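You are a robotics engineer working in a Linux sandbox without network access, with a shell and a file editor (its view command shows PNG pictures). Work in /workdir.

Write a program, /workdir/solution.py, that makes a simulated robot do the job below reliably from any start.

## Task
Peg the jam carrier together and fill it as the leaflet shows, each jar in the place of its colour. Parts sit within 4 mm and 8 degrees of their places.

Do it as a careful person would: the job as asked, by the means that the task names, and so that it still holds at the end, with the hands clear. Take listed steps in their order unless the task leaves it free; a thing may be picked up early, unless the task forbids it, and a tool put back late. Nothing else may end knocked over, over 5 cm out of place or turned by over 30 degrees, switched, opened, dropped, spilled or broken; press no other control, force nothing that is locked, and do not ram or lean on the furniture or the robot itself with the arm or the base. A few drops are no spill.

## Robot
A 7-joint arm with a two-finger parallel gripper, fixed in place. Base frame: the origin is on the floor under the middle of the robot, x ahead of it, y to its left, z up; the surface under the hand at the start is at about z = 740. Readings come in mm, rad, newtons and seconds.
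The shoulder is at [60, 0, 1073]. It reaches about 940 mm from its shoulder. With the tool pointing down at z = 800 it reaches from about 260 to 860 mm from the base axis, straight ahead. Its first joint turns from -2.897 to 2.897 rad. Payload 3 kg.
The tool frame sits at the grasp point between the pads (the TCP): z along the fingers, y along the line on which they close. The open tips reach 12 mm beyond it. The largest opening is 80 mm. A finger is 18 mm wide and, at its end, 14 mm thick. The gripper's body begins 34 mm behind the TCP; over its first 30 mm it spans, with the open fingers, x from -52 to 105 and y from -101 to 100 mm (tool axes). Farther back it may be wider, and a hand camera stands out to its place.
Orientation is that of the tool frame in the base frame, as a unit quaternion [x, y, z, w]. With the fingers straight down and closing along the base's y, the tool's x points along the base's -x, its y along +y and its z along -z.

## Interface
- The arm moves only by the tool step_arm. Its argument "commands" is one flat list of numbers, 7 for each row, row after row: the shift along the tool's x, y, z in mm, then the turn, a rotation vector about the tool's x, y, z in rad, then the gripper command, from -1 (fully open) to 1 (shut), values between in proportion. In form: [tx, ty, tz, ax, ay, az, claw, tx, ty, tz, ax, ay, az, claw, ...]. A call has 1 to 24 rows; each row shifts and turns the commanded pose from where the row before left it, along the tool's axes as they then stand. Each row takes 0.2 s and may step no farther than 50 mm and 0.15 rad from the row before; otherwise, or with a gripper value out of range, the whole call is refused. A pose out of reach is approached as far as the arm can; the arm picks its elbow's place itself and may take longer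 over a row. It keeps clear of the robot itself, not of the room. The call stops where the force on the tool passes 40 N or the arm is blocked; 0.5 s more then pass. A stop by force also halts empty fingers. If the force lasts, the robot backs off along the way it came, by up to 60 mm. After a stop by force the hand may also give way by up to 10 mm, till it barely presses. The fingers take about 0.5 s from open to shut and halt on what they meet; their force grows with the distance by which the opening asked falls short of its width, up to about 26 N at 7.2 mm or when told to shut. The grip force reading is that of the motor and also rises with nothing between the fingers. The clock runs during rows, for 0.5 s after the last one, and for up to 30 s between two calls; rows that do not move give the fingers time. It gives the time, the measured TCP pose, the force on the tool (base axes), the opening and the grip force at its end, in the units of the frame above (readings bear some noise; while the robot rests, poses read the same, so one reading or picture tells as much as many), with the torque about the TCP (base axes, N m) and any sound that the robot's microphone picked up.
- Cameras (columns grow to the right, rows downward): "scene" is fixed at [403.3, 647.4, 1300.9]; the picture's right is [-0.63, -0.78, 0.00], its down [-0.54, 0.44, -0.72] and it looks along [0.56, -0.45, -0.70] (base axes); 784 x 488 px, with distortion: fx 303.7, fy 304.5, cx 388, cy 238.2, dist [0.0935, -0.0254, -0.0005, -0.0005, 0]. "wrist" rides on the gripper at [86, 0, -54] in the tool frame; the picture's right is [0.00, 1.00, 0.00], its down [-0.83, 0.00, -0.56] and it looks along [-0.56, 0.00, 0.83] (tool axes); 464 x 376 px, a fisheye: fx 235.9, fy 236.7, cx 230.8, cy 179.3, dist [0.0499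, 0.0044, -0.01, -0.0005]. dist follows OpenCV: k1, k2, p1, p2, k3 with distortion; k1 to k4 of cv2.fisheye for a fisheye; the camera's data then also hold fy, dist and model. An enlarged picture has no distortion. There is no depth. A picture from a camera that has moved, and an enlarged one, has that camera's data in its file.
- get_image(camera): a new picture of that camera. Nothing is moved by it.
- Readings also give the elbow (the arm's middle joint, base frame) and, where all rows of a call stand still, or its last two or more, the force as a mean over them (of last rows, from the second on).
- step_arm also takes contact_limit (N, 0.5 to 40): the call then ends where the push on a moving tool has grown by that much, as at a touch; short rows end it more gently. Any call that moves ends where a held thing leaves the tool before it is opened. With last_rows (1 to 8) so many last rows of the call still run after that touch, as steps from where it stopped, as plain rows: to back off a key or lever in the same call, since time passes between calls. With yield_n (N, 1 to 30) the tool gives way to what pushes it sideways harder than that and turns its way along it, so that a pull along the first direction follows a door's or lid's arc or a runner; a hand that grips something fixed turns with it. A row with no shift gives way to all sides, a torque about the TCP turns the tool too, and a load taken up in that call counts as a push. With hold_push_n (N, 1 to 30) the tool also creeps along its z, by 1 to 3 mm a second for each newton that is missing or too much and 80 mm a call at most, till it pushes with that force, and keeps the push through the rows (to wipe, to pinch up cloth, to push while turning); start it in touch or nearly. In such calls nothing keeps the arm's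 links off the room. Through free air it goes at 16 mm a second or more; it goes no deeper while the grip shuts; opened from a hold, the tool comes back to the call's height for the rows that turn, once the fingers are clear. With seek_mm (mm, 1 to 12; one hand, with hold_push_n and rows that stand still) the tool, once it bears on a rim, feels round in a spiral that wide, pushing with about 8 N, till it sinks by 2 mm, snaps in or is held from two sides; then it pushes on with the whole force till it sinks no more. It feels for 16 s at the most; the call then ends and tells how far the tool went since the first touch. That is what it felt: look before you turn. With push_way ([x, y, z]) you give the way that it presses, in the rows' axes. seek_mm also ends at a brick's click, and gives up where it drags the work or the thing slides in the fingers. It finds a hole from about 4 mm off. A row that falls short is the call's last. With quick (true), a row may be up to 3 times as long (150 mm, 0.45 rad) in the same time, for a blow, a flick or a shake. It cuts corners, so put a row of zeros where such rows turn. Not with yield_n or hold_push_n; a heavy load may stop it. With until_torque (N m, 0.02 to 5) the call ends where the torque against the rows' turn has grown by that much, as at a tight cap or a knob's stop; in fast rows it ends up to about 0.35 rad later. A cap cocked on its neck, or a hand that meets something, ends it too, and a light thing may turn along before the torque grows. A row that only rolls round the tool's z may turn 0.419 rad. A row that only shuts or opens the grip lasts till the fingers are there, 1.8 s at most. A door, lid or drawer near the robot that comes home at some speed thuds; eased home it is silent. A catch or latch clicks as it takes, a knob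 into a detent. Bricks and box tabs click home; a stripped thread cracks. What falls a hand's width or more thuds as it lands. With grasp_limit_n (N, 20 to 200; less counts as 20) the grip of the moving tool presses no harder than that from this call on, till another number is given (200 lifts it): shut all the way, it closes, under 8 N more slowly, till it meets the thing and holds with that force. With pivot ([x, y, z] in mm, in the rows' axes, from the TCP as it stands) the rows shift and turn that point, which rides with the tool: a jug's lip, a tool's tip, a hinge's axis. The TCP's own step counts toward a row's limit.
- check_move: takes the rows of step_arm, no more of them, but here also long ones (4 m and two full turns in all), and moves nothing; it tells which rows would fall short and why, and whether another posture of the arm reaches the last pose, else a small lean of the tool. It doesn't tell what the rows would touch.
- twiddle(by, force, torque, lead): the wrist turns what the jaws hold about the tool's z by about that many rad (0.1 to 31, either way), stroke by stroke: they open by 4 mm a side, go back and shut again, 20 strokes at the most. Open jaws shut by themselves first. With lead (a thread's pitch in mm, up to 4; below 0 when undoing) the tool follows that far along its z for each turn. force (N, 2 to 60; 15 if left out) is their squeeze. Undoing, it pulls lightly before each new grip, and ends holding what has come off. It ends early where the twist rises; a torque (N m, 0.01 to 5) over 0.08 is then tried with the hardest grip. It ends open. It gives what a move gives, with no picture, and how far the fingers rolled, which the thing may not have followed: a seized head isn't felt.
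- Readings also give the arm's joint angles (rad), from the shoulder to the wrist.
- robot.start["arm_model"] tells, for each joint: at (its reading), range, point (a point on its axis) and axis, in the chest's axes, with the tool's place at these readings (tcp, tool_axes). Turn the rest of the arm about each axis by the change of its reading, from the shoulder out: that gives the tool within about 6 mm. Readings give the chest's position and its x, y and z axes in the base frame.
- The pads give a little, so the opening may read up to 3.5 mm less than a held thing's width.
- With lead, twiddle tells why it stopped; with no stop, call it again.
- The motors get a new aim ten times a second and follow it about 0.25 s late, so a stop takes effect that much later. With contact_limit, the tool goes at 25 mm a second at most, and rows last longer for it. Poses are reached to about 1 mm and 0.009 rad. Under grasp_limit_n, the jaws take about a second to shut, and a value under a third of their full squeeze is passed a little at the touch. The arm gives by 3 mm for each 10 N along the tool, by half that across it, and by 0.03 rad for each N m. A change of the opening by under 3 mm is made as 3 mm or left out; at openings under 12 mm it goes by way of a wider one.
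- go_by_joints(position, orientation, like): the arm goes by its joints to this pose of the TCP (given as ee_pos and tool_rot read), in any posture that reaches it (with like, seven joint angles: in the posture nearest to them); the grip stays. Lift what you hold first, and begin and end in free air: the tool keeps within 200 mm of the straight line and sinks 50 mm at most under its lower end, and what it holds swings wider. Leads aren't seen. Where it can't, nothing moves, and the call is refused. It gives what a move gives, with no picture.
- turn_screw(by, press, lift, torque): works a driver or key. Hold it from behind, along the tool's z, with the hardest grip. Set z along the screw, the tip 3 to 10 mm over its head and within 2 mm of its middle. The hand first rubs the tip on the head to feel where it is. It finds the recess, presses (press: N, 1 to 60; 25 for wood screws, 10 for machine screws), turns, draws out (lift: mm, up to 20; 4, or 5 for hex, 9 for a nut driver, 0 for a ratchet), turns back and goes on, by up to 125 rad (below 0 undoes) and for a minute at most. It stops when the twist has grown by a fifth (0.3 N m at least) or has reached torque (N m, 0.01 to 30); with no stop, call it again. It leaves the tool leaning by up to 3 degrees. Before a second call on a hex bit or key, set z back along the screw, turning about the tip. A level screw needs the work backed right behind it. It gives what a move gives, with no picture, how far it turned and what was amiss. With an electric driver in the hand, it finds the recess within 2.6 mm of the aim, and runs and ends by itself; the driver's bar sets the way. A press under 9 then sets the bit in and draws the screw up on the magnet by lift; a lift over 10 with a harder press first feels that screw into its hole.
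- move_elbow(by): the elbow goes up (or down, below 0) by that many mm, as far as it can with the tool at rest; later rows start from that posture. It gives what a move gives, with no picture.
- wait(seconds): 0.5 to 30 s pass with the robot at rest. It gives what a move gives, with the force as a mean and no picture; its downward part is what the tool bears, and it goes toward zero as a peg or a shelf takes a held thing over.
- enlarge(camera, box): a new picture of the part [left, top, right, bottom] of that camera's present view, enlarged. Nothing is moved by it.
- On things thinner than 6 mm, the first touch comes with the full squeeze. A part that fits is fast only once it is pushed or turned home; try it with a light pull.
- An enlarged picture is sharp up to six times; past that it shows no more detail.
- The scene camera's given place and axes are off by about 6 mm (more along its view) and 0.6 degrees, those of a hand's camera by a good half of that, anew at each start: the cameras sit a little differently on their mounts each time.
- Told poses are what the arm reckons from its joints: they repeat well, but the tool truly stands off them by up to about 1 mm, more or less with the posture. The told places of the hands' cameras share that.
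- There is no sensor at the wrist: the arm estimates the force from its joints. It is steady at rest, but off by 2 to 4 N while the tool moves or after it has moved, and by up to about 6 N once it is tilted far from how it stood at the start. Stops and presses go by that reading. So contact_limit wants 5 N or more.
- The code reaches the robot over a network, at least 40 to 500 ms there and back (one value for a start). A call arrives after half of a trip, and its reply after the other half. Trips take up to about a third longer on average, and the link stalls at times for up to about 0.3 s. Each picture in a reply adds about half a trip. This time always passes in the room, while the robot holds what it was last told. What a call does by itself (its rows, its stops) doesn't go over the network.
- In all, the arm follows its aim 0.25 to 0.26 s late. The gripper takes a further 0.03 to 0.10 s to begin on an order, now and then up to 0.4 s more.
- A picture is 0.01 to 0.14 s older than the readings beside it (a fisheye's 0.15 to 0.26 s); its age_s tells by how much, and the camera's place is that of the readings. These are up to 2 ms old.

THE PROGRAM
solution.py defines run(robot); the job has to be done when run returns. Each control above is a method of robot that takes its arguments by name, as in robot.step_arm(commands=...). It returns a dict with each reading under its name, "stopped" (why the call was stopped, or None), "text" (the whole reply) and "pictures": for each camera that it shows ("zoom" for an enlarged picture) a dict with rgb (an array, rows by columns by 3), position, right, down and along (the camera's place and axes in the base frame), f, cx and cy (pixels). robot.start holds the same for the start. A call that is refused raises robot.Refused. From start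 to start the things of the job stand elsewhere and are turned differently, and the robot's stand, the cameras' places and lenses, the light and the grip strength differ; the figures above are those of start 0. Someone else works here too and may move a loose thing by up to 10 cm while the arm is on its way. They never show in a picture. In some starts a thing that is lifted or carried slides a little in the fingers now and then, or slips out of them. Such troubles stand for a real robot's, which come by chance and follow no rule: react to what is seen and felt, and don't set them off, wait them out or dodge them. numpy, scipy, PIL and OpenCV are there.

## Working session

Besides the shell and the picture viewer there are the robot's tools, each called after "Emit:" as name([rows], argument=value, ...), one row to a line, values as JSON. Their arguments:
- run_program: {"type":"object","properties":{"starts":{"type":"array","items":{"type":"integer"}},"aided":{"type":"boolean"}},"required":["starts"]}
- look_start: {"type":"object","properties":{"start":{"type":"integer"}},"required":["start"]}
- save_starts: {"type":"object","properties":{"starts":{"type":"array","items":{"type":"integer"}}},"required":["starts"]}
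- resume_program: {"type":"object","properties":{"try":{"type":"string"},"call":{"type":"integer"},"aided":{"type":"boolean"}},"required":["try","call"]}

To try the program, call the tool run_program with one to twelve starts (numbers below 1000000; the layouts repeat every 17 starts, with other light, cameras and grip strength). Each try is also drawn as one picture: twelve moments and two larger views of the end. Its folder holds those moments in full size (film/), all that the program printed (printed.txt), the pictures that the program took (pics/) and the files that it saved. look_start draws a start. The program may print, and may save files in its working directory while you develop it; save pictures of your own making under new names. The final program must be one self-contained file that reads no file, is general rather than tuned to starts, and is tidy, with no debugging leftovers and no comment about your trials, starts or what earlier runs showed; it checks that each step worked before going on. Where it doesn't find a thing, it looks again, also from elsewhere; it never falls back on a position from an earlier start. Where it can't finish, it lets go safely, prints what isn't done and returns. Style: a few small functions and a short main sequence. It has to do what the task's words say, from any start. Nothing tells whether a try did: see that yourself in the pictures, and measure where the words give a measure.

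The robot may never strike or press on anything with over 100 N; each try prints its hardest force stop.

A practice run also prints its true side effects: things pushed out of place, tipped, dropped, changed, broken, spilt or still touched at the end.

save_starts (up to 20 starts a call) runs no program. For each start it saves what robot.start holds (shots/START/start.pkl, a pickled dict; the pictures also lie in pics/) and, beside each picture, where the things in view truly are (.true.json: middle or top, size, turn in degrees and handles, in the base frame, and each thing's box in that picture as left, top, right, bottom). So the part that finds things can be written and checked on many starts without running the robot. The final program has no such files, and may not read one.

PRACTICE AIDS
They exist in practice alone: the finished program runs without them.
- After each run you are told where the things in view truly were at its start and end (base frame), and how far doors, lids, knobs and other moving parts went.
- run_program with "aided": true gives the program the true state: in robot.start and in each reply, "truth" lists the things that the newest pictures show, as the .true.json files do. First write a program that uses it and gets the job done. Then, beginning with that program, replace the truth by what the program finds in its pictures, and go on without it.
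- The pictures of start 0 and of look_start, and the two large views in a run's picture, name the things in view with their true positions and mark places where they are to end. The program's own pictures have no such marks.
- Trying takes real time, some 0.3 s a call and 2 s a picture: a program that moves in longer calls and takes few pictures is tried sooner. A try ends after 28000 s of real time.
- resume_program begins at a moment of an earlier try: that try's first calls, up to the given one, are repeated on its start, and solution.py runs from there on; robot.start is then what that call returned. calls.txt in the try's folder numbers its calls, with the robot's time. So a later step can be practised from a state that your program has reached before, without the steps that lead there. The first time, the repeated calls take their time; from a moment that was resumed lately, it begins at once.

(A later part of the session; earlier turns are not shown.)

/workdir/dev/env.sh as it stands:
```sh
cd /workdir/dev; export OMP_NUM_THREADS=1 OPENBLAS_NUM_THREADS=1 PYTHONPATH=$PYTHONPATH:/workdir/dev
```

```bash
. /workdir/dev/env.sh; cat p1_geom.py p2_view.py
```

```text
"""Pegs the jam carrier together and fills it, in the order of the leaflet.

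Parts are found and measured by fitting their edges in pictures of the wrist camera.
Lengths are in mm, angles in rad; a pose is a 4 x 4 matrix in the base frame.
"""
from collections import namedtuple
from contextlib import suppress
from itertools import product
from types import SimpleNamespace

import cv2
import numpy as np
from scipy.ndimage import gaussian_filter1d
from scipy.spatial import ConvexHull, KDTree
from scipy.spatial.transform import Rotation

TABLE = 740.0
X, Y, Z = np.eye(3)
rad = np.radians
inv = np.linalg.inv
norm = np.linalg.norm


# ---------------------------------------------------------------- poses

def pose(place=(0, 0, 0), axes=np.eye(3)):
    matrix = np.eye(4)
    matrix[:3, :3], matrix[:3, 3] = axes, place
    return matrix


def shift(x=0.0, y=0.0, z=0.0):
    return pose((x, y, z))


def turn(vector):
    return pose(axes=Rotation.from_rotvec(vector).as_matrix())


DOWN = pose(axes=np.diag([-1.0, 1.0, -1.0]))
QUARTER = turn(Z * np.pi / 2)


def on_table(x, y, yaw=0.0):
    return shift(x, y, TABLE) @ turn(Z * yaw)


def spins(count):
    return [turn(Z * 2 * np.pi * k / count) for k in range(count)]


def apply(matrix, points):
    return np.asarray(points, float) @ matrix[:3, :3].T + matrix[:3, 3]


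def unit(vectors):
    return vectors / (norm(vectors, axis=-1, keepdims=True) + 1e-12)


def rotvec(matrix):
    return Rotation.from_matrix(matrix[:3, :3]).as_rotvec()


def wrap(angle):
    return (angle + np.pi) % (2 * np.pi) - np.pi


def bearing(vector):
    return np.arctan2(vector[1], vector[0])


def heading(angle):
    return np.array([np.cos(angle), np.sin(angle), 0.0])


def blend(a, b, share):
    """The pose that lies that share of the way from a to b."""
    axes = (a @ turn(rotvec(inv(a) @ b) * share))[:3, :3]
    return pose(a[:3, 3] + (b - a)[:3, 3] * share, axes)


# ---------------------------------------------------------------- shapes

def loft(axis, start, first, end, second):
    """A convex piece between two rectangles (low, high, low, high) that lie across an axis."""
    return np.array([np.insert([rect[i], rect[j]], axis, level)
                     for level, rect in ((start, np.float64(first)), (end, np.float64(second)))
                     for i, j in ((0, 2), (1, 2), (1, 3), (0, 3))])


def box(x0, x1, y0, y1, z0, z1):
    return loft(2, z0, (x0, x1, y0, y1), z1, (x0, x1, y0, y1))


def mirrored(pieces, axis):
    return pieces + [piece * (1 - 2 * np.eye(3)[axis]) for piece in pieces]


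def tongue(start, y, half, z):
    """A chamfered tenon with a peg hole, as on the trough and at the ends of the handle."""
    low, high, top = y - half, y + half, z + 12
    return [box(start, 114.5, low, high, z, top), box(130.5, 142.5, low, high, z, top),
            box(114.5, 130.5, low, y - 4.5, z, top), box(114.5, 130.5, y + 4.5, high, z, top),
            loft(0, 142.5, (low, high, z, top), 146, (low + 2, high - 2, z + 1.8, top - 1.8))]


class Shape:
    """A union of convex pieces, with points along its edges and over its faces."""
    EDGES = ((0, 1), (1, 2), (2, 3), (3, 0), (4, 5), (5, 6), (6, 7), (7, 4),
             (0, 4), (1, 5), (2, 6), (3, 7))
    FACES = np.array([(0, 1, 2, 3), (4, 5, 6, 7), (0, 1, 5, 4), (1, 2, 6, 5), (2, 3, 7, 6), (3, 0, 4, 7)])

    def __init__(self, pieces, step=3.0, mesh=5.0, samples=None):
        self.pieces = np.array(pieces)
        self.corners = self.pieces.reshape(-1, 3)
        self.bounds = np.array([self.corners.min(0), self.corners.max(0)])
        self.middle = self.bounds.mean(0)
        self.radius = norm(self.corners - self.middle, axis=1).max()
        faces = self.pieces[:, self.FACES]
        normals = unit(np.cross(faces[:, :, 2] - faces[:, :, 0], faces[:, :, 3] - faces[:, :, 1]))
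        outward = faces.mean(2) - self.pieces.mean(1)[:, None]
        self.normals = normals * np.sign((normals * outward).sum(-1))[..., None]
        self.offsets = (self.normals * faces.mean(2)).sum(-1)
        self.points, self.tangents, self.skin = samples or (*self.edge_points(step), self.face_points(mesh))

    def edge_points(self, step):
        points, tangents = [], []
        for piece, (i, j) in product(self.pieces, self.EDGES):
            length = norm(piece[j] - piece[i])
            count = int(min(length, 20 + length / 3) / step + 0.4)
            points += [piece[i] + (piece[j] - piece[i]) * (k + 0.5) / count for k in range(count)]
            tangents += [unit(piece[j] - piece[i])] * count
        points, tangents = np.array(points), np.array(tangents)
        across = unit(np.cross(tangents, (0.31, 0.57, 0.76)))
        angles = (np.arange(24)[:, None, None] + 0.37) * np.pi / 12
        ring = points + 0.2 * (across * np.cos(angles) + np.cross(tangents, across) * np.sin(angles))
        solid = (self.depth(ring) < 0).sum(0)
        real = (solid != 12) & (solid < 23)
        return points[real], tangents[real]

    def face_points(self, mesh):
        points = []
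        for a, b, c, d in self.pieces[:, self.FACES].reshape(-1, 4, 3):
            u = np.linspace(0, 1, int(norm(b - a) / mesh) + 2)[:, None, None]
            v = np.linspace(0, 1, int(norm(d - a) / mesh) + 2)[None, :, None]
            points += list(((a + (b - a) * u) * (1 - v) + (d + (c - d) * u) * v).reshape(-1, 3))
        points = np.array(points)[self.depth(np.array(points)) > -1]
        return points[np.unique(np.round(points / (0.6 * mesh)), axis=0, return_index=True)[1]]

    def edges(self, eye):
        """The points that may show as edges from an eye, and their directions."""
        return self.points, self.tangents

    def heights(self, points):
        flat = points @ self.normals.reshape(-1, 3).T
        return flat.reshape(points.shape[:-1] + self.offsets.shape) - self.offsets

    def depth(self, points):
        """How far, at least, points lie outside the shape; below zero inside."""
        return self.heights(points).max(-1).min(-1)

    def hides(self, points, eye):
        """Whether the shape lies between each point and the eye."""
        near = self.heights(points) + 0.05
        slope = self.heights(eye) + 0.05 - near
        cut = -near / np.where(abs(slope) < 1e-9, 1e-9, slope)
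        enter = np.where(slope <= -1e-9, cut, 0).max(-1)
        leave = np.where(slope > -1e-9, cut, 1).min(-1)
        return (np.maximum(enter, 0) < np.minimum(leave, 1)).any(-1)


def joined(members):
    """One shape made of several (shape, pose) pairs."""
    pieces, *samples = map(np.concatenate, zip(*[
        (apply(place, shape.pieces), apply(place, shape.points), shape.tangents @ place[:3, :3].T,
         apply(place, shape.skin)) for shape, place in members]))
    return Shape(pieces, samples=samples)


def trough_shape():
    quarter = tongue(102, 45, 13, 12) + [box(38.6, 102, 67, 71, 24, 60)]
    side = mirrored(quarter, 0) + [box(-102, 102, 71, 77, 0, 60), box(-31.4, 31.4, 67, 71, 24, 60)]
    return Shape(mirrored(side, 1) + [box(-102, 102, -71, 71, 12, 24)])


def board_shape():
    strips = [(-77, 77, 0, 11.4), (-31.4, 31.4, 11.4, 24.6), (58.6, 77, 11.4, 24.6), (-77, -58.6, 11.4, 24.6),
              (-77, 77, 24.6, 60), (-21, 21, 100, 131.4), (11.6, 21, 131.4, 144.6),
              (-21, -11.6, 131.4, 144.6), (-21, 21, 144.6, 162)]
    return Shape([box(-6, 6, *strip) for strip in strips] + [loft(2, 60, (-6, 6, -40, 40), 100, (-6, 6, -21, 21))])


class Jar(Shape):
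    """Eight-sided to keep clear of; round to look at, with a lid's two rims, a soft foot and straight sides."""
    RIM = np.array([heading(angle) for angle in np.arange(96) * np.pi / 48])
    SIDE = [(27.2, z) for z in np.arange(7, 45, 2.0)] + [(25.1, z) for z in np.arange(55, 65, 2.0)]

    def __init__(self):
        super().__init__([apply(turn(Z * (k + 0.5) * np.pi / 4), box(-r, r, -0.414 * r, 0.414 * r, low, high))
                          for r, low, high in ((25, 0, 52), (22.9, 52, 65.8)) for k in range(4)])
        self.points, self.tangents = self.edges(1e4 * (X + Z))

    def edges(self, eye):
        rim, around, ring = self.RIM, np.cross(Z, self.RIM), self.RIM * 23.3 + 4.4 * Z
        outward = unit(np.cross(around, ring - eye))
        foot = ring + 4 * outward * np.sign((outward * (rim - Z)).sum(1))[:, None]
        sides = [heading(bearing(eye) + way * np.arccos(r / max(r, norm(eye[:2])))) * r + z * Z
                 for r, z in self.SIDE for way in (1, -1)]
        return (np.vstack([rim * 25 + 66 * Z, rim * 25.1 + 53.5 * Z, foot, sides]),
                np.vstack([around, around, around, [Z] * len(sides)]))


TROUGH = trough_shape()
BOARD = board_shape()
JAR = Jar()
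HANDLE = Shape(mirrored(tongue(0, 0, 11, 0), 0), 2.0)
SHORT = Shape(mirrored([box(-3, 3, 3.5, 70.4, 18, 36)], 1) + [box(-3, 3, -70.4, 70.4, 0, 18)], 2.0)
LONG = Shape(mirrored([box(-3, 3, 38.5, 101, 0, 18)], 1)
             + [box(-3, 3, -31.5, 31.5, 0, 18), box(-3, 3, -101, 101, 18, 36)], 2.0)
PEG = Shape([box(-7, 7, -7, 7, 22.4, 52.1), box(-7.2, 7.2, -3.9, 3.9, 6, 22.4),
             loft(2, 0, (-4.8, 4.8, -2.1, 2.1), 6, (-7.2, 7.2, -3.9, 3.9))], 1.5, 4.0)
RACK = Shape([box(-104, 104, -110, 110, 0, 16)], 3.0, 10.0)
BLOCK = Shape([box(-62, 62, -44, 44, 0, 26)], 3.0, 8.0)
LEAFLET = Shape([loft(2, 0, (-210, 210, 0, 192), 266, (-210, 210, 152, 155))], 4.0, 14.0)
PALM = Shape([box(-21, 21, -101, 101, -105, -34)], 20.0, 20.0)
HAND = Shape([*PALM.pieces, box(-32, 32, -32, 32, -110, -84),
              box(-52, -20, -18, 18, -85, -43), box(73, 112, -16, 16, -86, -46),
              loft(0, 30, (-7, 7, -106, -90), 85, (-7, 7, -84, -68)),
              box(-46, 46, -46, 90, -135, -105), box(-56, 56, -56, 56, -290, -135)], 20.0, 20.0)
FINGER = Shape([box(-9, 9, 0, 14, -10, 11), loft(2, -10, (-10, 10, 3, 16), -22, (-10.5, 10.5, 12, 27)),
                box(-10.5, 10.5, 12, 27, -34, -22)], 3.0, 20.0)


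def hand_parts(tool, opening):
    """The shapes and poses of the gripper's body and fingers."""
    return [(HAND, tool)] + [(FINGER, tool @ turn(Z * side) @ shift(y=opening / 2)) for side in (0, np.pi)]


# ---------------------------------------------------------------- parts and the leaflet's steps

def pinch(x, z, lean=0, flip=0):
    """A grip that closes along y, the hand leaning toward +x; unflipped, its camera is toward -x."""
    return shift(x, 0, z) @ turn(Y * rad(lean)) @ DOWN @ turn(Z * np.pi * flip)


def edge_pinch(half, z, lean, flip=0):
    """A leaning pinch whose fingers end just short of the far face of a part so thick."""
    return pinch(9 * np.cos(rad(lean)) + 11 * np.sin(rad(lean)) - half + 1.3, z, lean, flip)


def low_pinch(x, floor, lean, flip=0):
    """A leaning pinch whose fingers end just above a level."""
    return pinch(x, floor + 9 * np.sin(rad(lean)) + 11 * np.cos(rad(lean)) + 1.5, lean, flip)


def tipped(shape, axis):
    """How a shape lies on the table after a quarter turn about one of its level axes."""
    over = turn(axis * np.pi / 2)
    return shift(*-apply(over, shape.middle)[:2], -apply(over, shape.corners)[:, 2].min()) @ over


def righting_grips(half):
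    """Grips by which a divider that lies flat is stood on its end, and from there on its foot."""
    flat = pose((0, 0, 18), np.column_stack([Y, Z, X]))
    return ([Grip(flat @ low_pinch(half - 20, -3, lean, flip), 36, 4) for lean, flip in product((0, 25, 35), FLIPS)]
            + [Grip(QUARTER @ pinch(half - 16, 25, 45), 6, 4)])


def around(size, first=X, second=Y):
    return [shift(*size * way) for way in (first, -first, second, -second)]


Grip = namedtuple("Grip", "pose width cost")
GAPE = 13.0
FLIPS = (0, 1)


class Kind:
    """What a sort of thing looks like and how it is handled.

    Turns leave it looking the same; rests are its ways to lie on the table, the handiest first;
    the route is the poses, relative to its seat, through which it goes in;
    probes are the small offsets with which it feels for an opening that it has missed;
    play is how far, along each axis, it can lie off its seat.
    """

    def __init__(self, name, shape, turns=2, tips=(), grips=(), route=(), probes=(), play=(0.5, 0.5, 8)):
        self.name, self.shape, self.grips = name, shape, grips
        self.route, self.probes, self.play = [*route, pose()], probes, np.array(play)
        self.turns, self.rests = spins(turns), [pose()] + [tipped(shape, axis) for axis in tips]


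TROUGHS = Kind(
    "trough", TROUGH, turns=1,
    grips=[Grip(shift(y=y) @ pinch(0, 40, 0, flip), 10, 0) for y, flip in product((-72, 72), FLIPS)])
BOARDS = Kind(
    "end board", BOARD, tips=[Y],
    grips=[Grip(pinch(0, 151), 42, 0), Grip(edge_pinch(6, 148, 45, 1), 42, 4), Grip(edge_pinch(6, 148, 68), 42, 5),
           Grip(edge_pinch(6, 112, 90), 42, 6)],
    route=[shift(48, 0, 176), shift(48, 0, 0.4), shift(30, 0, 0.4)], probes=around(2, Y, Z)[:3], play=(8, 0.5, 0.5))
PEGS = Kind(
    "peg", PEG, tips=[X, Y],
    grips=[Grip(spin @ edge_pinch(7.3, 44, lean, flip), 14.6, lean / 40 + 0.4 * (1 - flip))
           for spin in spins(4)[:2] for lean, flip in [*product((0, 20, 30, 41, 90), FLIPS), (55, 0), (68, 0)]]
    + [Grip(spin @ pinch(0, 42, lean), 20, 3) for spin, lean in product(spins(8)[1:4:2], (20, 35, 50))],
    route=[shift(14, 0, 90), shift(1.5, 0, 25), shift(z=13)], probes=around(2.2))
SHORTS = Kind(
    "short divider", SHORT, tips=[X, Y],
    grips=[Grip(QUARTER @ pinch(53, 29, 0, flip), 6, flip / 2) for flip in FLIPS] + righting_grips(70.4),
    route=[shift(z=150), shift(z=39), shift(z=24)], probes=around(1))
LONGS = Kind(
    "long divider", LONG, tips=[X, Y], grips=[Grip(QUARTER @ pinch(22, 29), 6, 0)] + righting_grips(101),
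    route=[shift(z=150) @ turn(Z * 0.5), shift(z=41) @ turn(Z * 0.4), shift(z=39), shift(z=20), shift(z=8)],
    probes=around(1))
JARS = Kind(
    "jar", JAR, turns=24, tips=[Y],
    grips=[Grip(pinch(0, 57, lean), 54, abs(lean) / 15) for lean in (0, 15, -15, 30, -30, 45, -45, 60)]
    + [Grip(shift(8) @ pinch(0, 30, 90, flip), 54, 5) for flip in FLIPS],
    route=[shift(z=100), shift(z=40)], probes=around(3.5), play=(8, 8, 0.5))
HANDLES = Kind(
    "handle", HANDLE, tips=[X],
    grips=[Grip(low_pinch(130, 0, 7, 1), 22, 0)]
    + [Grip(low_pinch(x, 0.6, lean, flip), 22, lean / 30) for x in (70, 0)
       for lean, flip in ((0, 0), (0, 1), (15, 0), (30, 0), (45, 0))]
    + [Grip(shift(z=6) @ turn(X * -np.pi / 2) @ low_pinch(x, -7, lean), 12, 3) for x, lean in product((0, 70), (0, 25))],
    route=[shift(272, 0, 45), shift(265), shift(140), shift(49)], play=(8, 0.5, 0.5))
RACKS, BLOCKS, LEAFLETS = Kind("rack", RACK), Kind("peg block", BLOCK), Kind("leaflet", LEAFLET)
LOOSE = (PEGS, JARS, HANDLES)
RACKED = [(kind, shift(x, 0, 5)) for kind, x in
          ((BOARDS, -83.5), (BOARDS, -41.5), (SHORTS, 2), (SHORTS, 42), (LONGS, 82))]
FULL_RACK = joined([(RACK, pose())] + [(kind.shape, slot) for kind, slot in RACKED])

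# Each step is a kind of part, its colour, and the ways in which it may sit in the trough's frame.
ENDS = spins(2)
STEPS = ([(BOARDS, "", [end @ shift(108)]) for end in ENDS]
         + [(PEGS, "", [end @ shift(122.5, y, 2.6)]) for end in ENDS for y in (-45, 45)]
         + [(SHORTS, "", [shift(x, 0, 24) @ end for end in ENDS]) for x in (-35, 35)]
         + [(LONGS, "", [shift(z=24) @ QUARTER @ end for end in ENDS])]
         + [(JARS, colour, [shift(x, y, 24) @ spin for spin in JARS.turns])
            for colour, x in (("red", -70), ("purple", 70), ("orange", 0)) for y in (35, -35)]
         + [(HANDLES, "", [end @ shift(z=132) for end in ENDS])]
         + [(PEGS, "", [end @ shift(122.5, 0, 122.3)]) for end in ENDS])
FINISHED = joined([(TROUGH, pose())] + [(kind.shape, seats[0]) for kind, _, seats in STEPS])
FOOTING = Shape([box(-164, 164, -79, 79, 0, 60)], 50.0, 50.0)
ELBOW_ROOM = Shape([*FOOTING.pieces, box(-220, 220, -64, 64, 30, 90), box(-265, 265, -64, 64, 46, 90),
                    box(-180, 180, -148, 148, 64, 200)], 50.0, 10.0)


class Thing:
    def __init__(self, kind, place, shape=None):
        self.kind, self.pose, self.shape = kind, place, shape or kind.shape
        self.colour, self.lost = "", False

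    @property
    def middle(self):
        return apply(self.pose, self.shape.middle)


# ---------------------------------------------------------------- pictures

class View:
    """An enlarged wrist picture, with the tool's pose at the time."""

    def __init__(self, picture, tool, opening, mount):
        self.rgb = picture["rgb"]
        self.tones = np.sqrt(self.rgb.astype(np.float32) * 255)
        self.f, self.centre = picture["f"], np.array([picture["cx"], picture["cy"]])
        self.size = np.array(self.rgb.shape[1::-1])
        self.told, self.mount = told_pose(picture), mount
        self.tool, self.hand = tool, [(PALM, tool)] + hand_parts(tool, opening)[1:]

    @property
    def camera(self):
        return self.told @ self.mount.pose

    def project(self, points):
        local = apply(inv(self.camera), points)
        return self.centre + self.f * local[..., :2] / np.maximum(local[..., 2:], 1)

    def rays(self, pixels):
        flat = (np.asarray(pixels, float) - self.centre) / self.f
        return unit(np.insert(flat, 2, 1, axis=-1) @ self.camera[:3, :3].T)

    def at_height(self, pixels, height):
        rays, eye = self.rays(pixels), self.camera[:3, 3]
        return eye + rays * (TABLE + height - eye[2]) / np.minimum(rays[..., 2:], -0.05)

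    def pixel_mm(self, point):
        return apply(inv(self.camera), point)[2] / self.f

    def shows(self, points, blockers=(), border=4):
        """Which of the points lie in the picture with nothing known in front of them."""
        pixels, eye = self.project(points), self.camera[:3, 3]
        free = ((pixels > border) & (pixels < self.size - 1 - border)).all(-1)
        for shape, place in list(blockers) + self.hand:
            to_middle, ways = apply(place, shape.middle) - eye, unit(points - eye)
            near = free & (norm(np.cross(ways, to_middle), axis=1) < shape.radius)
            if near.any():
                free[near] = ~shape.hides(apply(inv(place), points[near]), apply(inv(place), eye))
        return free

    def outline(self, shape, place, blockers=(), most=5000):
        """The visible edge points of a shape, their pixels and the normals there."""
        points, tangents = shape.edges(apply(inv(place), self.camera[:3, 3]))
        thin = slice(None, None, len(points) // (2 * most) + 1)
        points, tangents = apply(place, points[thin]), tangents[thin] @ place[:3, :3].T
        seen = self.shows(points, [(shape, place), *blockers]) & (points[:, 2] > TABLE - 3)
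        points, pixels = points[seen], self.project(points[seen])
        along = self.project(points + 0.1 * tangents[seen]) - pixels
        return points, pixels, unit(along)[:, ::-1] * (1, -1)

    def sample(self, image, pixels):
        grid = np.float32(pixels).reshape(len(pixels), -1, 2)
        values = cv2.remap(image, grid, None, cv2.INTER_LINEAR, borderMode=cv2.BORDER_REPLICATE)
        return values.reshape(pixels.shape[:-1] + image.shape[2:])

    def without(self, things):
        """Which pixels show neither the hand nor any of the things."""
        free = np.ones(self.size[::-1], np.uint8)
        for shape, place in self.hand + [(thing.shape, thing.pose) for thing in things]:
            for piece in self.project(apply(place, shape.pieces)):
                cv2.fillConvexPoly(free, cv2.convexHull(np.int32(np.round(piece))), 0)
        return cv2.erode(free, np.ones((5, 5)), borderValue=0)

    def nearest_edges(self, pixels, normals, reach):
        """For each pixel: the offset along its normal to the likeliest edge, and that edge's strength."""
        steps = np.arange(-reach - 2, reach + 2.01, 0.5)
        along = (normals[:, ::-1] * (1, -1))[:, None, None] * np.array([-2, -1, 0, 1, 2])[:, None]
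        grid = pixels[:, None, None] + steps[:, None, None] * normals[:, None, None] + along
        profile = self.sample(self.tones, grid).mean(2)
        slope = 2 * norm(gaussian_filter1d(profile, 1.4, axis=1, order=1), axis=-1)
        inner = slope[:, 1:-1]
        peaks = (inner >= slope[:, :-2]) & (inner > slope[:, 2:]) & (abs(steps[1:-1]) <= reach)
        merit = peaks * np.minimum(inner, 20) * np.exp(-0.85 * (steps[1:-1] / reach) ** 2)
        best, rows = merit.argmax(1) + 1, np.arange(len(pixels))
        before, peak, after = (slope[rows, best + k] for k in (-1, 0, 1))
        fine = np.clip(0.25 * (before - after) / np.minimum(before - 2 * peak + after, -1e-6), -0.5, 0.5)
        return steps[best] + fine, peak * (merit.max(1) > 0)


def edge_maps(tones, spread):
    """For eight directions, how edge-like each pixel is across that direction (0 to 1), spread by some pixels."""
    smooth = cv2.GaussianBlur(tones, (0, 0), 0.9)
    gx, gy = cv2.Sobel(smooth, -1, 1, 0) / 8, cv2.Sobel(smooth, -1, 0, 1) / 8
    xx, xy, yy = (np.einsum("ijk,ijk->ij", a, b) for a, b in ((gx, gx), (gx, gy), (gy, gy)))
    slopes = [np.sqrt(abs(c * c * xx + 2 * c * s * xy + s * s * yy))
              for c, s, _ in np.float32([heading(k * np.pi / 8) for k in range(8)])]
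    levels = [np.maximum(0, slopes[k] - 1.5 * slopes[k - 4]) ** 2 for k in range(8)]
    return np.array([cv2.dilate(cv2.GaussianBlur(level / (level + 12), (0, 0), 0.7), np.ones((2 * spread + 1,) * 2))
                     for level in levels])


def sector(normals):
    return np.round(bearing(normals.T) * 8 / np.pi).astype(int) % 8


def told_pose(picture):
    axes = np.column_stack([picture["right"], picture["down"], picture["along"]])
    return pose(picture["position"], Rotation.from_matrix(axes).as_matrix())


def edge_planes(view, shape, place, blockers, reach, offset=0.0):
    """Pairs visible edge points with planes through the camera and the picture's edges."""
    points, pixels, normals = view.outline(shape, place, blockers)
    if len(points) < 4:
        return np.zeros((0, 3)), np.zeros((0, 3)), np.zeros(0), np.zeros(0)
    scale = view.pixel_mm(points.mean(0))
    steps, strength = view.nearest_edges(pixels + offset, normals, max(1.5, reach / scale))
    found = pixels + offset + normals * steps[:, None]
    planes = unit(np.cross(view.rays(found), view.rays(found + normals[:, ::-1] * (1, -1))))
    misses = ((points - view.camera[:3, 3]) * planes).sum(1)
    return points, planes, misses, np.clip((strength - 2) / 6, 0, 1)


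def levers(points, planes, frame):
    """How the misses change as the points shift along, and turn about, the axes of a frame."""
    axes = frame[:3, :3]
    return np.hstack([planes @ axes, np.cross(points - frame[:3, 3], planes) @ axes])


def robust_step(jacobian, misses, weights, scale, spread, so_far):
    """A least-squares step that ignores outliers and keeps the total within a prior spread."""
    prior, step = (1.0 / np.asarray(spread, float)) ** 2, np.zeros(len(spread))
    for widen in (4, 2, 1, 1, 1):
        trust = weights / (1 + ((misses + jacobian @ step) / (scale * widen)) ** 2)
        weighted = jacobian.T * trust
        step = -np.linalg.solve(weighted @ jacobian + np.diag(prior), weighted @ misses + prior * so_far)
    return step


def nudge(step):
    return shift(*step[:3]) @ turn(step[3:6])


STANDING = (20, 20, 1e-3, 1e-5, 1e-5, 0.3)


def fit(shape, place, views, blockers=(), spread=STANDING, frame=None, reaches=(3, 2, 1.2, 0.8)):
    """Refines a pose; the spread tells how freely it may move in the frame's axes.

    Returns the pose and the share of its visible edges that the pictures bear out.
    """
    frame = pose(place[:3, 3]) if frame is None else frame
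    start, total = place, np.zeros(6)
    for reach in reaches:
        points, planes, misses, weights = map(np.concatenate, zip(
            *[edge_planes(view, shape, place, blockers, reach) for view in views]))
        if len(points) < 12:
            return start, 0.0
        jacobian = levers(points, planes, frame)
        step = robust_step(jacobian, misses, weights, reach / 4, spread, total)
        total += step
        place = frame @ nudge(total) @ inv(frame) @ start
    tolerance = max(0.8, 0.8 * views[0].pixel_mm(place[:3, 3]))
    return place, weights[abs(misses + jacobian @ step) < tolerance].sum() / max(len(points), 40)


def slides(radius, step, first=X, second=Y):
    """Shifts on a grid within a disc."""
    line = np.arange(-(radius // step), radius // step + 1) * step
    return np.array([a * first + b * second for a in line for b in line if np.hypot(a, b) <= radius])


def search(shape, guesses, views, moves, step, blockers=(), most=200):
    """Tries each guessed pose with each shift; returns each guess at its best shift, best first."""
    scores, counts = np.zeros((len(guesses), len(moves))), np.full(len(guesses), 10)
    for view in views:
        maps = None
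        for k, guess in enumerate(guesses):
            points, _, normals = view.outline(shape, guess, blockers, most)
            if len(points) < 8:
                continue
            if maps is None:
                maps = edge_maps(view.tones, int(np.clip(step / view.pixel_mm(points.mean(0)) / 2 + 0.3, 0, 8)))
            pixels = np.clip(view.project(points + moves[:, None]) + 0.5, 0, view.size - 1).astype(int)
            scores[k] += maps[sector(normals), pixels[..., 1], pixels[..., 0]].sum(1)
            counts[k] += len(points)
    return [shift(*moves[scores[k].argmax()]) @ guesses[k] for k in np.argsort(-scores.max(1) / counts)]


def yawed(place, angles):
    """The pose turned on the spot about the vertical, by each of the angles."""
    spot = pose(place[:3, 3])
    return [spot @ turn(Z * angle) @ inv(spot) @ place for angle in angles]


def calibrate(mount, shape, place, views):
    """Finds how the wrist camera truly sits, from pictures of one standing shape; returns that shape's pose."""
    spread, total, start = (4, 4, 4, 0.008, 0.008, 0.008) + STANDING, np.zeros(12), place
    frame, error = pose(start[:3, 3]), mount.pose
    for slide, reach in ((16, 2), (6, 2), (0, 2), (0, 1.5), (0, 1), (0, 0.8)):
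        rows = []
        for view in views:
            offset = 0.0
            if slide:
                rough = search(shape, [place], [view], slides(slide, 1.0), 1.0)[0]
                offset = view.project(apply(rough, shape.middle)) - view.project(apply(place, shape.middle))
            points, planes, misses, weights = edge_planes(view, shape, place, (), reach, offset)
            jacobian = np.hstack([-levers(points, planes, view.camera), levers(points, planes, frame)])
            rows.append((jacobian, misses, weights / 4))
        total += robust_step(*map(np.concatenate, zip(*rows)), reach / (1.5 if slide else 4), spread, total)
        mount.pose, place = error @ nudge(total[:6]), frame @ nudge(total[6:]) @ inv(frame) @ start
    return place
```

```bash
. /workdir/dev/env.sh; cat p3_arm.py p4_cell.py p5_find.py p6_plan.py
```

```text
# ---------------------------------------------------------------- the arm

FOREARM = 64.0
SWING = 2.25  # the first joint stays this side of the camera post


class Trouble(Exception):
    """A step did not go as planned."""


def tool_pose(reading):
    return pose(reading["ee_pos"], Rotation.from_quat(reading["tool_rot"]).as_matrix())


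class Kinematics:
    """The arm's joint model, to tell beforehand which poses it reaches well."""

    def __init__(self, start):
        model = start["arm_model"]
        chest = pose(start["chest position"], np.transpose(start["chest axes"]))
        self.at, self.limits = np.array(model["at"]), np.array(model["range"]).T
        self.limits[:, 0] = np.clip(self.limits[:, 0], -SWING, SWING)
        self.points, self.axes = apply(chest, model["point"]), unit(np.array(model["axis"]) @ chest[:3, :3].T)
        self.tool, self.shoulder = tool_pose(start), self.points[0]

    def forward(self, joints):
        """Tool poses for rows of joint angles, with each joint's point and axis."""
        motion, points, axes = np.tile(np.eye(4), (len(joints), 1, 1)), [], []
        for point, axis, angles in zip(self.points, self.axes, (joints - self.at).T):
            points.append(motion[:, :3, :3] @ point + motion[:, :3, 3])
            axes.append(motion[:, :3, :3] @ axis)
            hinge = np.tile(np.eye(4), (len(joints), 1, 1))
            hinge[:, :3, :3] = Rotation.from_rotvec(angles[:, None] * axis).as_matrix()
            hinge[:, :3, 3] = point - hinge[:, :3, :3] @ point
            motion = motion @ hinge
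        return motion @ self.tool, np.stack(points, 1), np.stack(axes, 1)

    def solve(self, tools, like=None):
        """Elbow-up joint angles for tool poses, and the strain of each: 0 is easy, inf is out of reach."""
        tools = np.array(tools)
        joints = np.tile([0, 0.2, 0, 2.0, 0, 1.0, 0] if like is None else like, (len(tools), 1))
        if like is None:
            joints[:, 0] = bearing((tools[:, :3, 3] - 200 * tools[:, :3, 2] - self.shoulder).T)
            twist = np.arctan2(-tools[:, 1, 0] - tools[:, 0, 1], tools[:, 1, 1] - tools[:, 0, 0])
            middle = self.limits[:, 6].mean()
            joints[:, 6] = middle + wrap(joints[:, 0] - twist - middle)
        for _ in range(25):
            reached, points, axes = self.forward(joints)
            error = np.hstack([(tools - reached)[:, :3, 3] / 300, Rotation.from_matrix(
                tools[:, :3, :3] @ reached[:, :3, :3].transpose(0, 2, 1)).as_rotvec()])
            columns = np.concatenate([np.cross(axes, reached[:, None, :3, 3] - points) / 300, axes], -1)
            stiffness = np.diag([1, 1, 30, 1, 1, 1, 1]) * 0.002
            pull = columns @ error[..., None] - (0.004 * joints * np.eye(7)[2])[..., None]
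            step = np.linalg.solve(columns @ columns.transpose(0, 2, 1) + stiffness, pull)[..., 0]
            joints = np.clip(joints + np.clip(step, -0.4, 0.4), *self.limits)
        room = np.minimum(joints - self.limits[0], self.limits[1] - joints)
        room[:, 3] = np.minimum(room[:, 3] + 0.06, joints[:, 3] - 0.5)
        strain = (np.clip(1 - room / 0.45, 0, 1) ** 2).sum(1) + 0.1 * joints[:, 4] ** 2
        return joints, np.where((norm(error, axis=1) < 0.006) & (room.min(1) > 0.08), strain, np.inf)

    def forearm(self, joints):
        """Centres of balls, FOREARM in radius, that hold the wrist and the forearm."""
        _, points, axes = self.forward(joints)
        wrist, across, back = points[:, 5], axes[:, 5], unit(points[:, 3] - points[:, 5])
        return np.stack([wrist + side * across + along * back
                         for side, along in product((-60, 0, 60), (0, 80, 170, 260))], 1)


class Arm:
    """Moves the tool along straight lines, keeps track of its aim and takes wrist pictures."""

    def __init__(self, robot):
        self.robot, self.reading = robot, robot.start
        self.kinematics = Kinematics(robot.start)
        self.aim, self.opening = self.tool, 80.0
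        self.lens = robot.start["pictures"]["wrist"]
        self.frame = np.array(self.lens["rgb"].shape[1::-1])
        self.camera = inv(self.tool) @ told_pose(self.lens)
        self.mount = SimpleNamespace(pose=pose())

    @property
    def tool(self):
        return tool_pose(self.reading)

    @property
    def width(self):
        return self.reading["grip_width"]

    @property
    def joints(self):
        return np.array(self.reading["joint angles"])

    def follow(self, poses, pace=30.0, swing=0.12, **options):
        """Runs through poses, at most so many mm and rad a row; returns why it stopped, or None."""
        rows, here, claw = [], self.aim, 1 - self.opening / 40
        for goal in poses:
            count = int(max(norm((goal - here)[:3, 3]) / pace, norm(rotvec(inv(here) @ goal)) / swing)) + 1
            for way in [blend(here, goal, (k + 1) / count) for k in range(count)]:
                step, here = inv(here) @ way, way
                rows.append((way, [*step[:3, 3], *rotvec(step), claw]))
        for first in range(0, len(rows), 24):
            batch = rows[first:first + 24]
            self.reading = self.robot.step_arm(commands=[float(n) for _, row in batch for n in row], **options)
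            self.aim = batch[-1][0]
            if self.reading["stopped"] or norm((self.aim - self.tool)[:3, 3]) > 12:
                self.aim = self.tool
                return self.reading["stopped"] or "it fell short"
        return None

    def go(self, *poses, **options):
        stopped = self.follow(poses, **options)
        if stopped:
            raise Trouble(f"the arm stopped: {stopped}")

    def swing(self, goal, joints):
        """Goes by the joints to a pose in free air, in stages if it is far round."""
        stages = np.linspace(self.joints, joints, int(abs(joints - self.joints)[:6].max() / 0.9) + 2)[1:]
        for tool, like in zip([*self.kinematics.forward(stages)[0][:-1], goal], stages):
            quaternion = Rotation.from_matrix(tool[:3, :3]).as_quat()
            try:
                self.reading = self.robot.go_by_joints(
                    position=tool[:3, 3].tolist(), orientation=quaternion.tolist(), like=like.tolist())
            except self.robot.Refused:
                self.go(*self.kinematics.forward(np.linspace(self.joints, like, 10))[0][1:-1], tool)
            self.aim = self.tool if self.reading["stopped"] else tool
            if self.reading["stopped"]:
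                raise Trouble(f"the arm stopped: {self.reading['stopped']}")

    def jaws(self, opening, **options):
        self.opening = float(np.clip(opening, 0, 80))
        self.follow([self.aim], **options)
        return self.width

    def rest(self):
        self.reading = self.robot.wait(seconds=0.5)
        return np.array(self.reading["wrist_force"])

    def picture(self, points=None, margin=10):
        """An enlarged wrist picture that holds the points, as far as the lens allows, or the widest one."""
        self.rest()
        local = np.array([X, Y, -X, -Y]) if points is None else apply(inv(self.tool @ self.camera), points)
        angle = np.arctan2(norm(local[:, :2], axis=1), local[:, 2])[:, None]
        pixels = unit(local[:, :2]) * angle * (1 + self.lens["dist"][0] * angle ** 2) * self.lens["f"]
        pixels += (self.lens["cx"], self.lens["cy"])
        low, high = np.clip([pixels.min(0) - margin, pixels.max(0) + margin], 2, self.frame - 2)
        half = np.clip(max(high - low) / 2, 36, 170)
        middle = np.clip((low + high) / 2, half + 2, self.frame - half - 2)
        part = [int(n) for n in (*middle - half, *middle + half)]
        picture = self.robot.enlarge(camera="wrist", box=part)["pictures"]["zoom"]
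        return View(picture, self.tool, self.width, self.mount)


# ---------------------------------------------------------------- moving among the things

def gaps(shape, places, things, far=30.0):
    """For each pose of the shape and each thing: the distance between them, up to far."""
    result, backs = np.full((len(places), len(things)), far), inv(places)
    middles, low, high = places[:, :3, :3] @ shape.middle + places[:, :3, 3], *shape.bounds
    for j, thing in enumerate(things):
        points = apply(thing.pose, thing.shape.skin)
        apart = np.maximum(points.min(0) - middles, middles - points.max(0)).max(1)
        for i in np.flatnonzero(apart < shape.radius + far):
            local = apply(backs[i], points)
            near = local[((local > low - far) & (local < high + far)).all(1)]
            if len(near):
                result[i, j] = min(far, shape.depth(near).min())
        inside = thing.shape.depth(apply(inv(thing.pose), middles)) < 0
        result[inside, j] = -far
    return result


def apart(shape, a, b):
    """How far any corner of a shape is apart between two poses."""
    return norm(apply(a, shape.corners) - apply(b, shape.corners), axis=1).max()


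def above_table(shape, places):
    return (places[:, 2, :3] @ shape.corners.T).min(1) + places[:, 2, 3] - TABLE


class Cell:
    """The arm together with what is known of the things on the table."""

    def __init__(self, robot):
        self.arm = Arm(robot)
        self.things, self.seated, self.trail = [], [], []
        self.facing, self.sweeps = None, 0
        self.carrier = self.site = self.outline = None
        self.held = self.pinch = self.grip = self.origin = None
        self.latest, self.shunned = None, np.zeros(2)

    def all(self, kind):
        return [thing for thing in self.things if thing.kind is kind]

    def holds(self):
        return abs(self.arm.width - self.pinch.width) < 4

    def others(self, *leave_out):
        return [thing for thing in self.things if thing not in leave_out and not thing.lost]

    def blockers(self, *leave_out):
        if self.held:
            self.held.pose = self.arm.tool @ inv(self.grip)
        return [(thing.shape, thing.pose) for thing in self.others(*leave_out)]

    def on_known_table(self, shape, places, beyond=0.0):
        """Whether the shape, at each pose, lies within the outline of all that stood on the table."""
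        corners = np.array([apply(place, shape.corners)[:, :2] for place in places])
        return (corners @ self.outline[:, :2].T + self.outline[:, 2] < beyond).all((1, 2))

    def room(self, tools, joints, opening, things, far=30.0):
        """For each tool pose: how far the arm stays from each thing and, last, from the table."""
        parts = [(shape, tools @ place) for shape, place in hand_parts(pose(), opening)]
        result = np.min([np.column_stack([gaps(*part, things, far), above_table(*part)]) for part in parts], 0)
        balls = self.arm.kinematics.forearm(joints)
        for j, thing in enumerate(things):
            if balls[..., 2].min() < apply(thing.pose, thing.shape.corners)[:, 2].max() + FOREARM + far:
                reach = KDTree(apply(thing.pose, thing.shape.skin)).query(balls, distance_upper_bound=100)[0]
                result[:, j] = np.minimum(result[:, j], reach.min(1) - FOREARM)
        result[:, -1] = np.minimum(result[:, -1], balls[..., 2].min(1) - FOREARM - TABLE - 10)
        return result

    def is_clear(self, joints, margin):
        """Whether the arm and its load pass through rows of joint angles, well over the table."""
        tools, things = self.arm.kinematics.forward(joints)[0], self.others(self.held)
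        if self.held:
            places = tools @ inv(self.grip)
            if min(above_table(self.held.shape, places).min() - 55,
                   gaps(self.held.shape, places, things).min(initial=30)) < margin:
                return False
        room = self.room(tools, joints, self.arm.width, things)
        return min(room.min(), room[:, -1].min() - 55) > margin

    def travel(self, goal):
        """Goes up, across at the lowest clear height and down to a pose in free air."""
        arm, solve = self.arm, self.arm.kinematics.solve
        if apart(PALM, arm.aim, goal) < 15:
            return arm.go(goal, pace=5, contact_limit=12)
        levels = min(arm.aim[2, 3], goal[2, 3]) + np.arange(0, 400, 20)
        starts, ends = ([shift(z=max(0, level - tool[2, 3])) @ tool for level in levels] for tool in (arm.aim, goal))
        (firsts, _), (lasts, strain) = solve(starts, arm.joints), solve(ends, solve([goal])[0][0])
        for start, end, first, last in zip(*(np.array(a)[strain < np.inf] for a in (starts, ends, firsts, lasts))):
            sweep = abs(last - first) @ (700, 600, 400, 450, 250, 300, 200)
            if self.is_clear(np.linspace(first, last, int(sweep / 30) + 2), min(22, 4 + sweep / 10)):
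                if start[2, 3] > arm.aim[2, 3]:
                    arm.go(start)
                arm.swing(end, last)
                if end[2, 3] > goal[2, 3]:
                    arm.go(goal, pace=16)
                return
        raise Trouble("there is no clear way")

    def look_at(self, point, distance, headings=np.arange(12) * np.pi / 6, slants=(34, 20, 48), subject=None):
        """Brings the camera to face a point from a clear pose that is easy to reach."""
        arm = self.arm
        cameras = np.array([shift(*point) @ turn(Z * way) @ turn(Y * -rad(slant)) @ DOWN @ QUARTER
                            @ shift(z=-distance) for way, slant in product(headings, slants)])
        tools = cameras @ inv(arm.camera)
        joints, costs = arm.kinematics.solve(tools)
        costs += 0.4 * (np.arange(len(tools)) % len(slants)) + 0.15 * norm(joints - arm.joints, axis=1)
        costs[self.room(tools, joints, arm.width, self.others(self.held)).min(1) < 22] = np.inf
        if subject:
            points = apply(subject.pose, subject.shape.corners)
            for thing, k in product(self.others(self.held, subject), np.flatnonzero(costs < np.inf)):
                back = inv(thing.pose)
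                costs[k] += 4 * thing.shape.hides(apply(back, points), apply(back, cameras[k, :3, 3])).mean()
        if costs.min() == np.inf:
            raise Trouble("there is no place to look from")
        self.travel(tools[costs.argmin()])


# ---------------------------------------------------------------- finding things

class Chart:
    """Several pictures flattened onto level planes, to scan a stretch of table for shapes."""
    STEP = 4

    def __init__(self, views, centre, radius):
        self.views, line = views, np.arange(-radius, radius, self.STEP / 2, dtype=np.float32)
        self.grid = np.dstack([*np.meshgrid(centre[0] + line, centre[1] + line), np.zeros((len(line),) * 2)])
        self.flat = {}

    def flattened(self, height):
        """For each picture: the pixels on a level, with eight edge maps and a map of dark spots."""
        if height not in self.flat:
            self.flat[height] = []
            for view in self.views:
                pixels = np.float32(view.project(self.grid + (TABLE + height) * Z))
                maps = edge_maps(view.sample(view.tones, pixels), 1)[:, ::2, ::2]
                pixels = pixels[::2, ::2]
                dark = cv2.GaussianBlur(view.sample(darkness(view), pixels), (0, 0), 1.0)
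                self.flat[height].append((pixels, np.float16([*maps, dark])))
        return self.flat[height]

    def layer(self, height, masks):
        total, count = 0.1, 0.4
        for view, mask, (pixels, maps) in zip(self.views, masks, self.flattened(height)):
            free = np.float32(view.sample(mask, pixels))
            total, count = total + maps * free, count + free
        return np.pad(total / count, ((0, 0), (60, 60), (60, 60)))

    def scan(self, shape, rest, known, count):
        """Scores and poses of the likeliest places for a shape that lies so, where no known thing is."""
        points, tangents = landmarks(shape, rest)
        masks = [view.without([thing for thing in known if thing.shape is not LEAFLET]) for view in self.views]
        layers = {height: self.layer(height, masks) for height in np.unique(points[:, 2])}
        size = len(self.grid) // 2
        best, angles = np.zeros((2, size, size), np.float32)
        for yaw in np.arange(0, 2 * np.pi, self.STEP / max(norm(points[:, :2], axis=1).max(), 0.1)):
            cells = np.round(apply(turn(Z * yaw), points) / self.STEP).astype(int) + 60
            maps = np.where(tangents.any(1), sector(apply(turn(Z * (yaw + np.pi / 2)), tangents)), 8)
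            score = np.zeros_like(best)
            for (x, y, _), height, k in zip(cells, points[:, 2], maps):
                score += layers[height][k, y:y + size, x:x + size] / len(points)
            angles[score > best], best = yaw, np.maximum(best, score)
        peaks = np.argwhere((best == cv2.dilate(best, np.ones((7, 7)))) & (best > 0.3))
        found = []
        for y, x in peaks[np.argsort(-best[tuple(peaks.T)])]:
            place = on_table(*self.grid[2 * y, 2 * x, :2], angles[y, x]) @ rest
            middle = apply(place, shape.middle)
            if len(found) < count and norm(middle[:2]) < 1020 and all(
                    thing.shape.depth(apply(inv(thing.pose), middle)) > 3 for thing in known):
                found.append((best[y, x], place))
        return found


def darkness(view):
    """How much darker each brown pixel is than its surroundings (0 to 1)."""
    red, green, _ = np.log(cv2.GaussianBlur(np.float32(view.rgb), (0, 0), 0.8) + 4).transpose(2, 0, 1)
    disc = cv2.getStructuringElement(cv2.MORPH_ELLIPSE, (25, 25))
    return np.clip(cv2.morphologyEx(green, cv2.MORPH_BLACKHAT, disc) / 0.7, 0, 1) * (red - green > 0.25)


def landmarks(shape, rest, most=100):
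    """Points to scan for, with their edge's direction: level edges that show from above, or a peg's dark core."""
    if shape is PEG:
        points, tangents = apply(rest, np.outer([10, 22, 34, 46], Z)), np.zeros((4, 3))
    else:
        points, tangents = apply(rest, shape.points), shape.tangents @ rest[:3, :3].T
        seen = ~shape.hides(apply(inv(rest), points + 0.3 * Z), apply(inv(rest), 1e6 * Z))
        keep = np.flatnonzero(seen & (abs(tangents[:, 2]) < 0.01) & (points[:, 2] > (60 if shape is JAR else 4)))
        keep = keep[::len(keep) // most + 1]
        points, tangents = points[keep], tangents[keep]
    points[:, 2] = np.round(points[:, 2] / 6) * 6
    return points, tangents


# ---------------------------------------------------------------- choosing grips and places

HOVER = 60.0
Option = namedtuple("Option", "cost place in_way")
Plan = namedtuple("Plan", "cost start grip end in_way")


def lifting(place):
    return [shift(z=height) @ place for height in (HOVER, 25, 0)]


def entering(kind, seat):
    """The poses of a part on its route to a seat, and those that the hand takes as it leaves."""
    path = [blend(a, b, share) for a, b in zip(kind.route, kind.route[1:])
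            for share in np.linspace(0, 1, int(norm((a - b)[:3, 3]) / 28) + 1, endpoint=False)]
    return [seat @ way for way in path] + lifting(seat)


def rate(cell, grips, paths, things, movable=()):
    """For each grip, the best of the paths: its cost, where it ends and the things in the hand's way."""
    paths, options = np.array(paths), []
    fixed = np.array([thing not in movable for thing in things] + [True])
    margins = np.array([0.5 if thing.kind is TROUGHS else 5 for thing in things] + [0.8])
    tools = np.array([paths @ grip.pose for grip in grips])
    joints, strains = cell.arm.kinematics.solve(tools.reshape(-1, 4, 4))
    joints, strains = joints.reshape(tools.shape[:3] + (7,)), strains.reshape(tools.shape[:3]).max(2)
    for grip, ways, postures, strain in zip(grips, tools, joints, strains):
        best = Option(np.inf, None, [])
        for k in np.argsort(strain):
            if strain[k] < best.cost:
                spare = cell.room(ways[k], postures[k], grip.width + GAPE, things, 20.0).min(0) - margins
                in_way = [thing for thing, room in zip(things, spare) if room <= 0]
                cost = strain[k] + 1.5 * (1 - np.clip(spare[:-1], 0, 15).min(initial=15) / 15) ** 2 + 3 * len(in_way)
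                if (spare[fixed] > 0).all() and cost < best.cost:
                    best = Option(cost, paths[k, -1], in_way)
        options.append(best)
    return options


def rate_lifting(cell, thing, place, things, movable=()):
    """Rates the grips by which a thing is taken from a pose or put there; one in the hand keeps its grip."""
    grips = [cell.pinch] if thing is cell.held else thing.kind.grips
    return rate(cell, grips, [lifting(place @ spin) for spin in thing.kind.turns], things, movable)


def cheapest(grips, takes, puts):
    """The best plan to take a part and to put it somewhere in one and the same grip."""
    return min((Plan(grip.cost + take.cost + put.cost, take.place, grip, put.place, take.in_way + put.in_way)
                for grip, take, put in zip(grips, takes, puts)), key=lambda plan: plan.cost)


def free_spots(cell, thing, rest):
    """Poses on open table, clear of the carrier's site and easy to reach, the best first."""
    kind, shoulder = thing.kind, cell.arm.kinematics.shoulder[:2]
    yaws = np.arange(0, 2 * np.pi / (len(kind.turns) if rest[2, 2] > 0.5 else 1), np.pi / 4)
    places = np.array([on_table(*spot, bearing(spot - shoulder) + yaw) @ rest for yaw in yaws
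                       for spot in (cell.site.pose[:3, 3] + slides(560, 35))[:, :2]
                       if 320 < norm(spot - shoulder) < 700 and norm(spot - cell.shunned) > 60])
    places = places[cell.on_known_table(kind.shape, places)]
    room = gaps(kind.shape, places, cell.others(thing) + [Thing(TROUGHS, cell.site.pose, ELBOW_ROOM)], 70.0)
    room = np.minimum(room[:, :-1].min(1), room[:, -1] + 25 * (room[:, -1] > 5))
    spots = places[:, :2, 3]
    merit = room - abs(norm(spots - shoulder, axis=1) - 500) / 8 - norm(spots - thing.middle[:2], axis=1) / 40
    return places[[k for k in np.argsort(-merit) if room[k] > 14]]


def plan_aside(cell, thing, grips, takes, onward=None, drop=0.0):
    """A plan to put a thing on a free spot, in the handiest rest that it can be brought into, or None.

    Onward rates its grips for what is to follow from there.
    """
    things = cell.others(thing) + [cell.site]
    for rest in thing.kind.rests if min(take.cost for take in takes) < np.inf else ():
        plans, ratings = [], []
        for place in free_spots(cell, thing, rest)[:40]:
            ratings.append(rate_lifting(cell, thing, shift(z=drop) @ place, things))
            plan, sequel = cheapest(grips, takes, ratings[-1]), cheapest(grips, ratings[-1], onward or ratings[-1])
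            plans += [plan._replace(cost=plan.cost + min(sequel.cost, 50))] if plan.cost < np.inf else []
            if sum(plan.cost < 50 for plan in plans) == 8:
                break
        if plans:
            return min(plans, key=lambda plan: plan.cost)
        onward = [min(options, key=lambda option: option.cost) for options in zip(*ratings)]
    return None


def choose_site(cell):
    """Where to build: at the trough, or as near as gives the arm reach and room at both ends."""
    start, shoulder = cell.carrier.pose, cell.arm.kinematics.shoulder[:2]
    places = np.array([start] + [on_table(*spot, bearing(spot - shoulder) + rad(yaw - 90)) for yaw in (-14, -7, 0, 7, 14)
                                 for spot in (start[:3, 3] + slides(220, 20))[:, :2]])
    spots = places[:, :2, 3] - shoulder
    askew = abs(wrap(bearing(places[:, :2, 0].T) + np.pi / 2 - bearing(spots.T)))
    off = abs(norm(spots, axis=1) - 520)
    costs = 2.0 * (np.arange(len(places)) > 0) + norm((places - start)[:, :2, 3], axis=1) / 200 + askew + off / 150
    good = (askew < rad(24)) & (off < 125) & cell.on_known_table(FOOTING, places)
    places, costs, things = places[good], costs[good], cell.others(cell.carrier)
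    loose = np.array([thing.kind in LOOSE for thing in things])
    footing, elbow = (gaps(shape, places, things, 10.0) for shape in (FOOTING, ELBOW_ROOM))
    costs += (footing[:, loose] < 6).sum(1) + 0.4 * (elbow[:, loose] < 4).sum(1)
    costs[np.minimum(footing[:, ~loose] - 4, elbow[:, ~loose]).min(1) <= 0] = np.inf
    if costs.min(initial=np.inf) == np.inf:
        raise Trouble("there is no room to build the carrier")
    return Thing(TROUGHS, places[costs.argmin()], FINISHED)


def obstructs(cell, thing):
    """Whether a loose thing stands on the site, or so near it that it could not be taken later."""
    if gaps(FOOTING, cell.site.pose[None], [thing])[0, 0] < 6:
        return True
    return norm(thing.middle - cell.site.middle) < 330 and \
        min(take.cost for take in rate_lifting(cell, thing, thing.pose, [cell.site])) == np.inf
```

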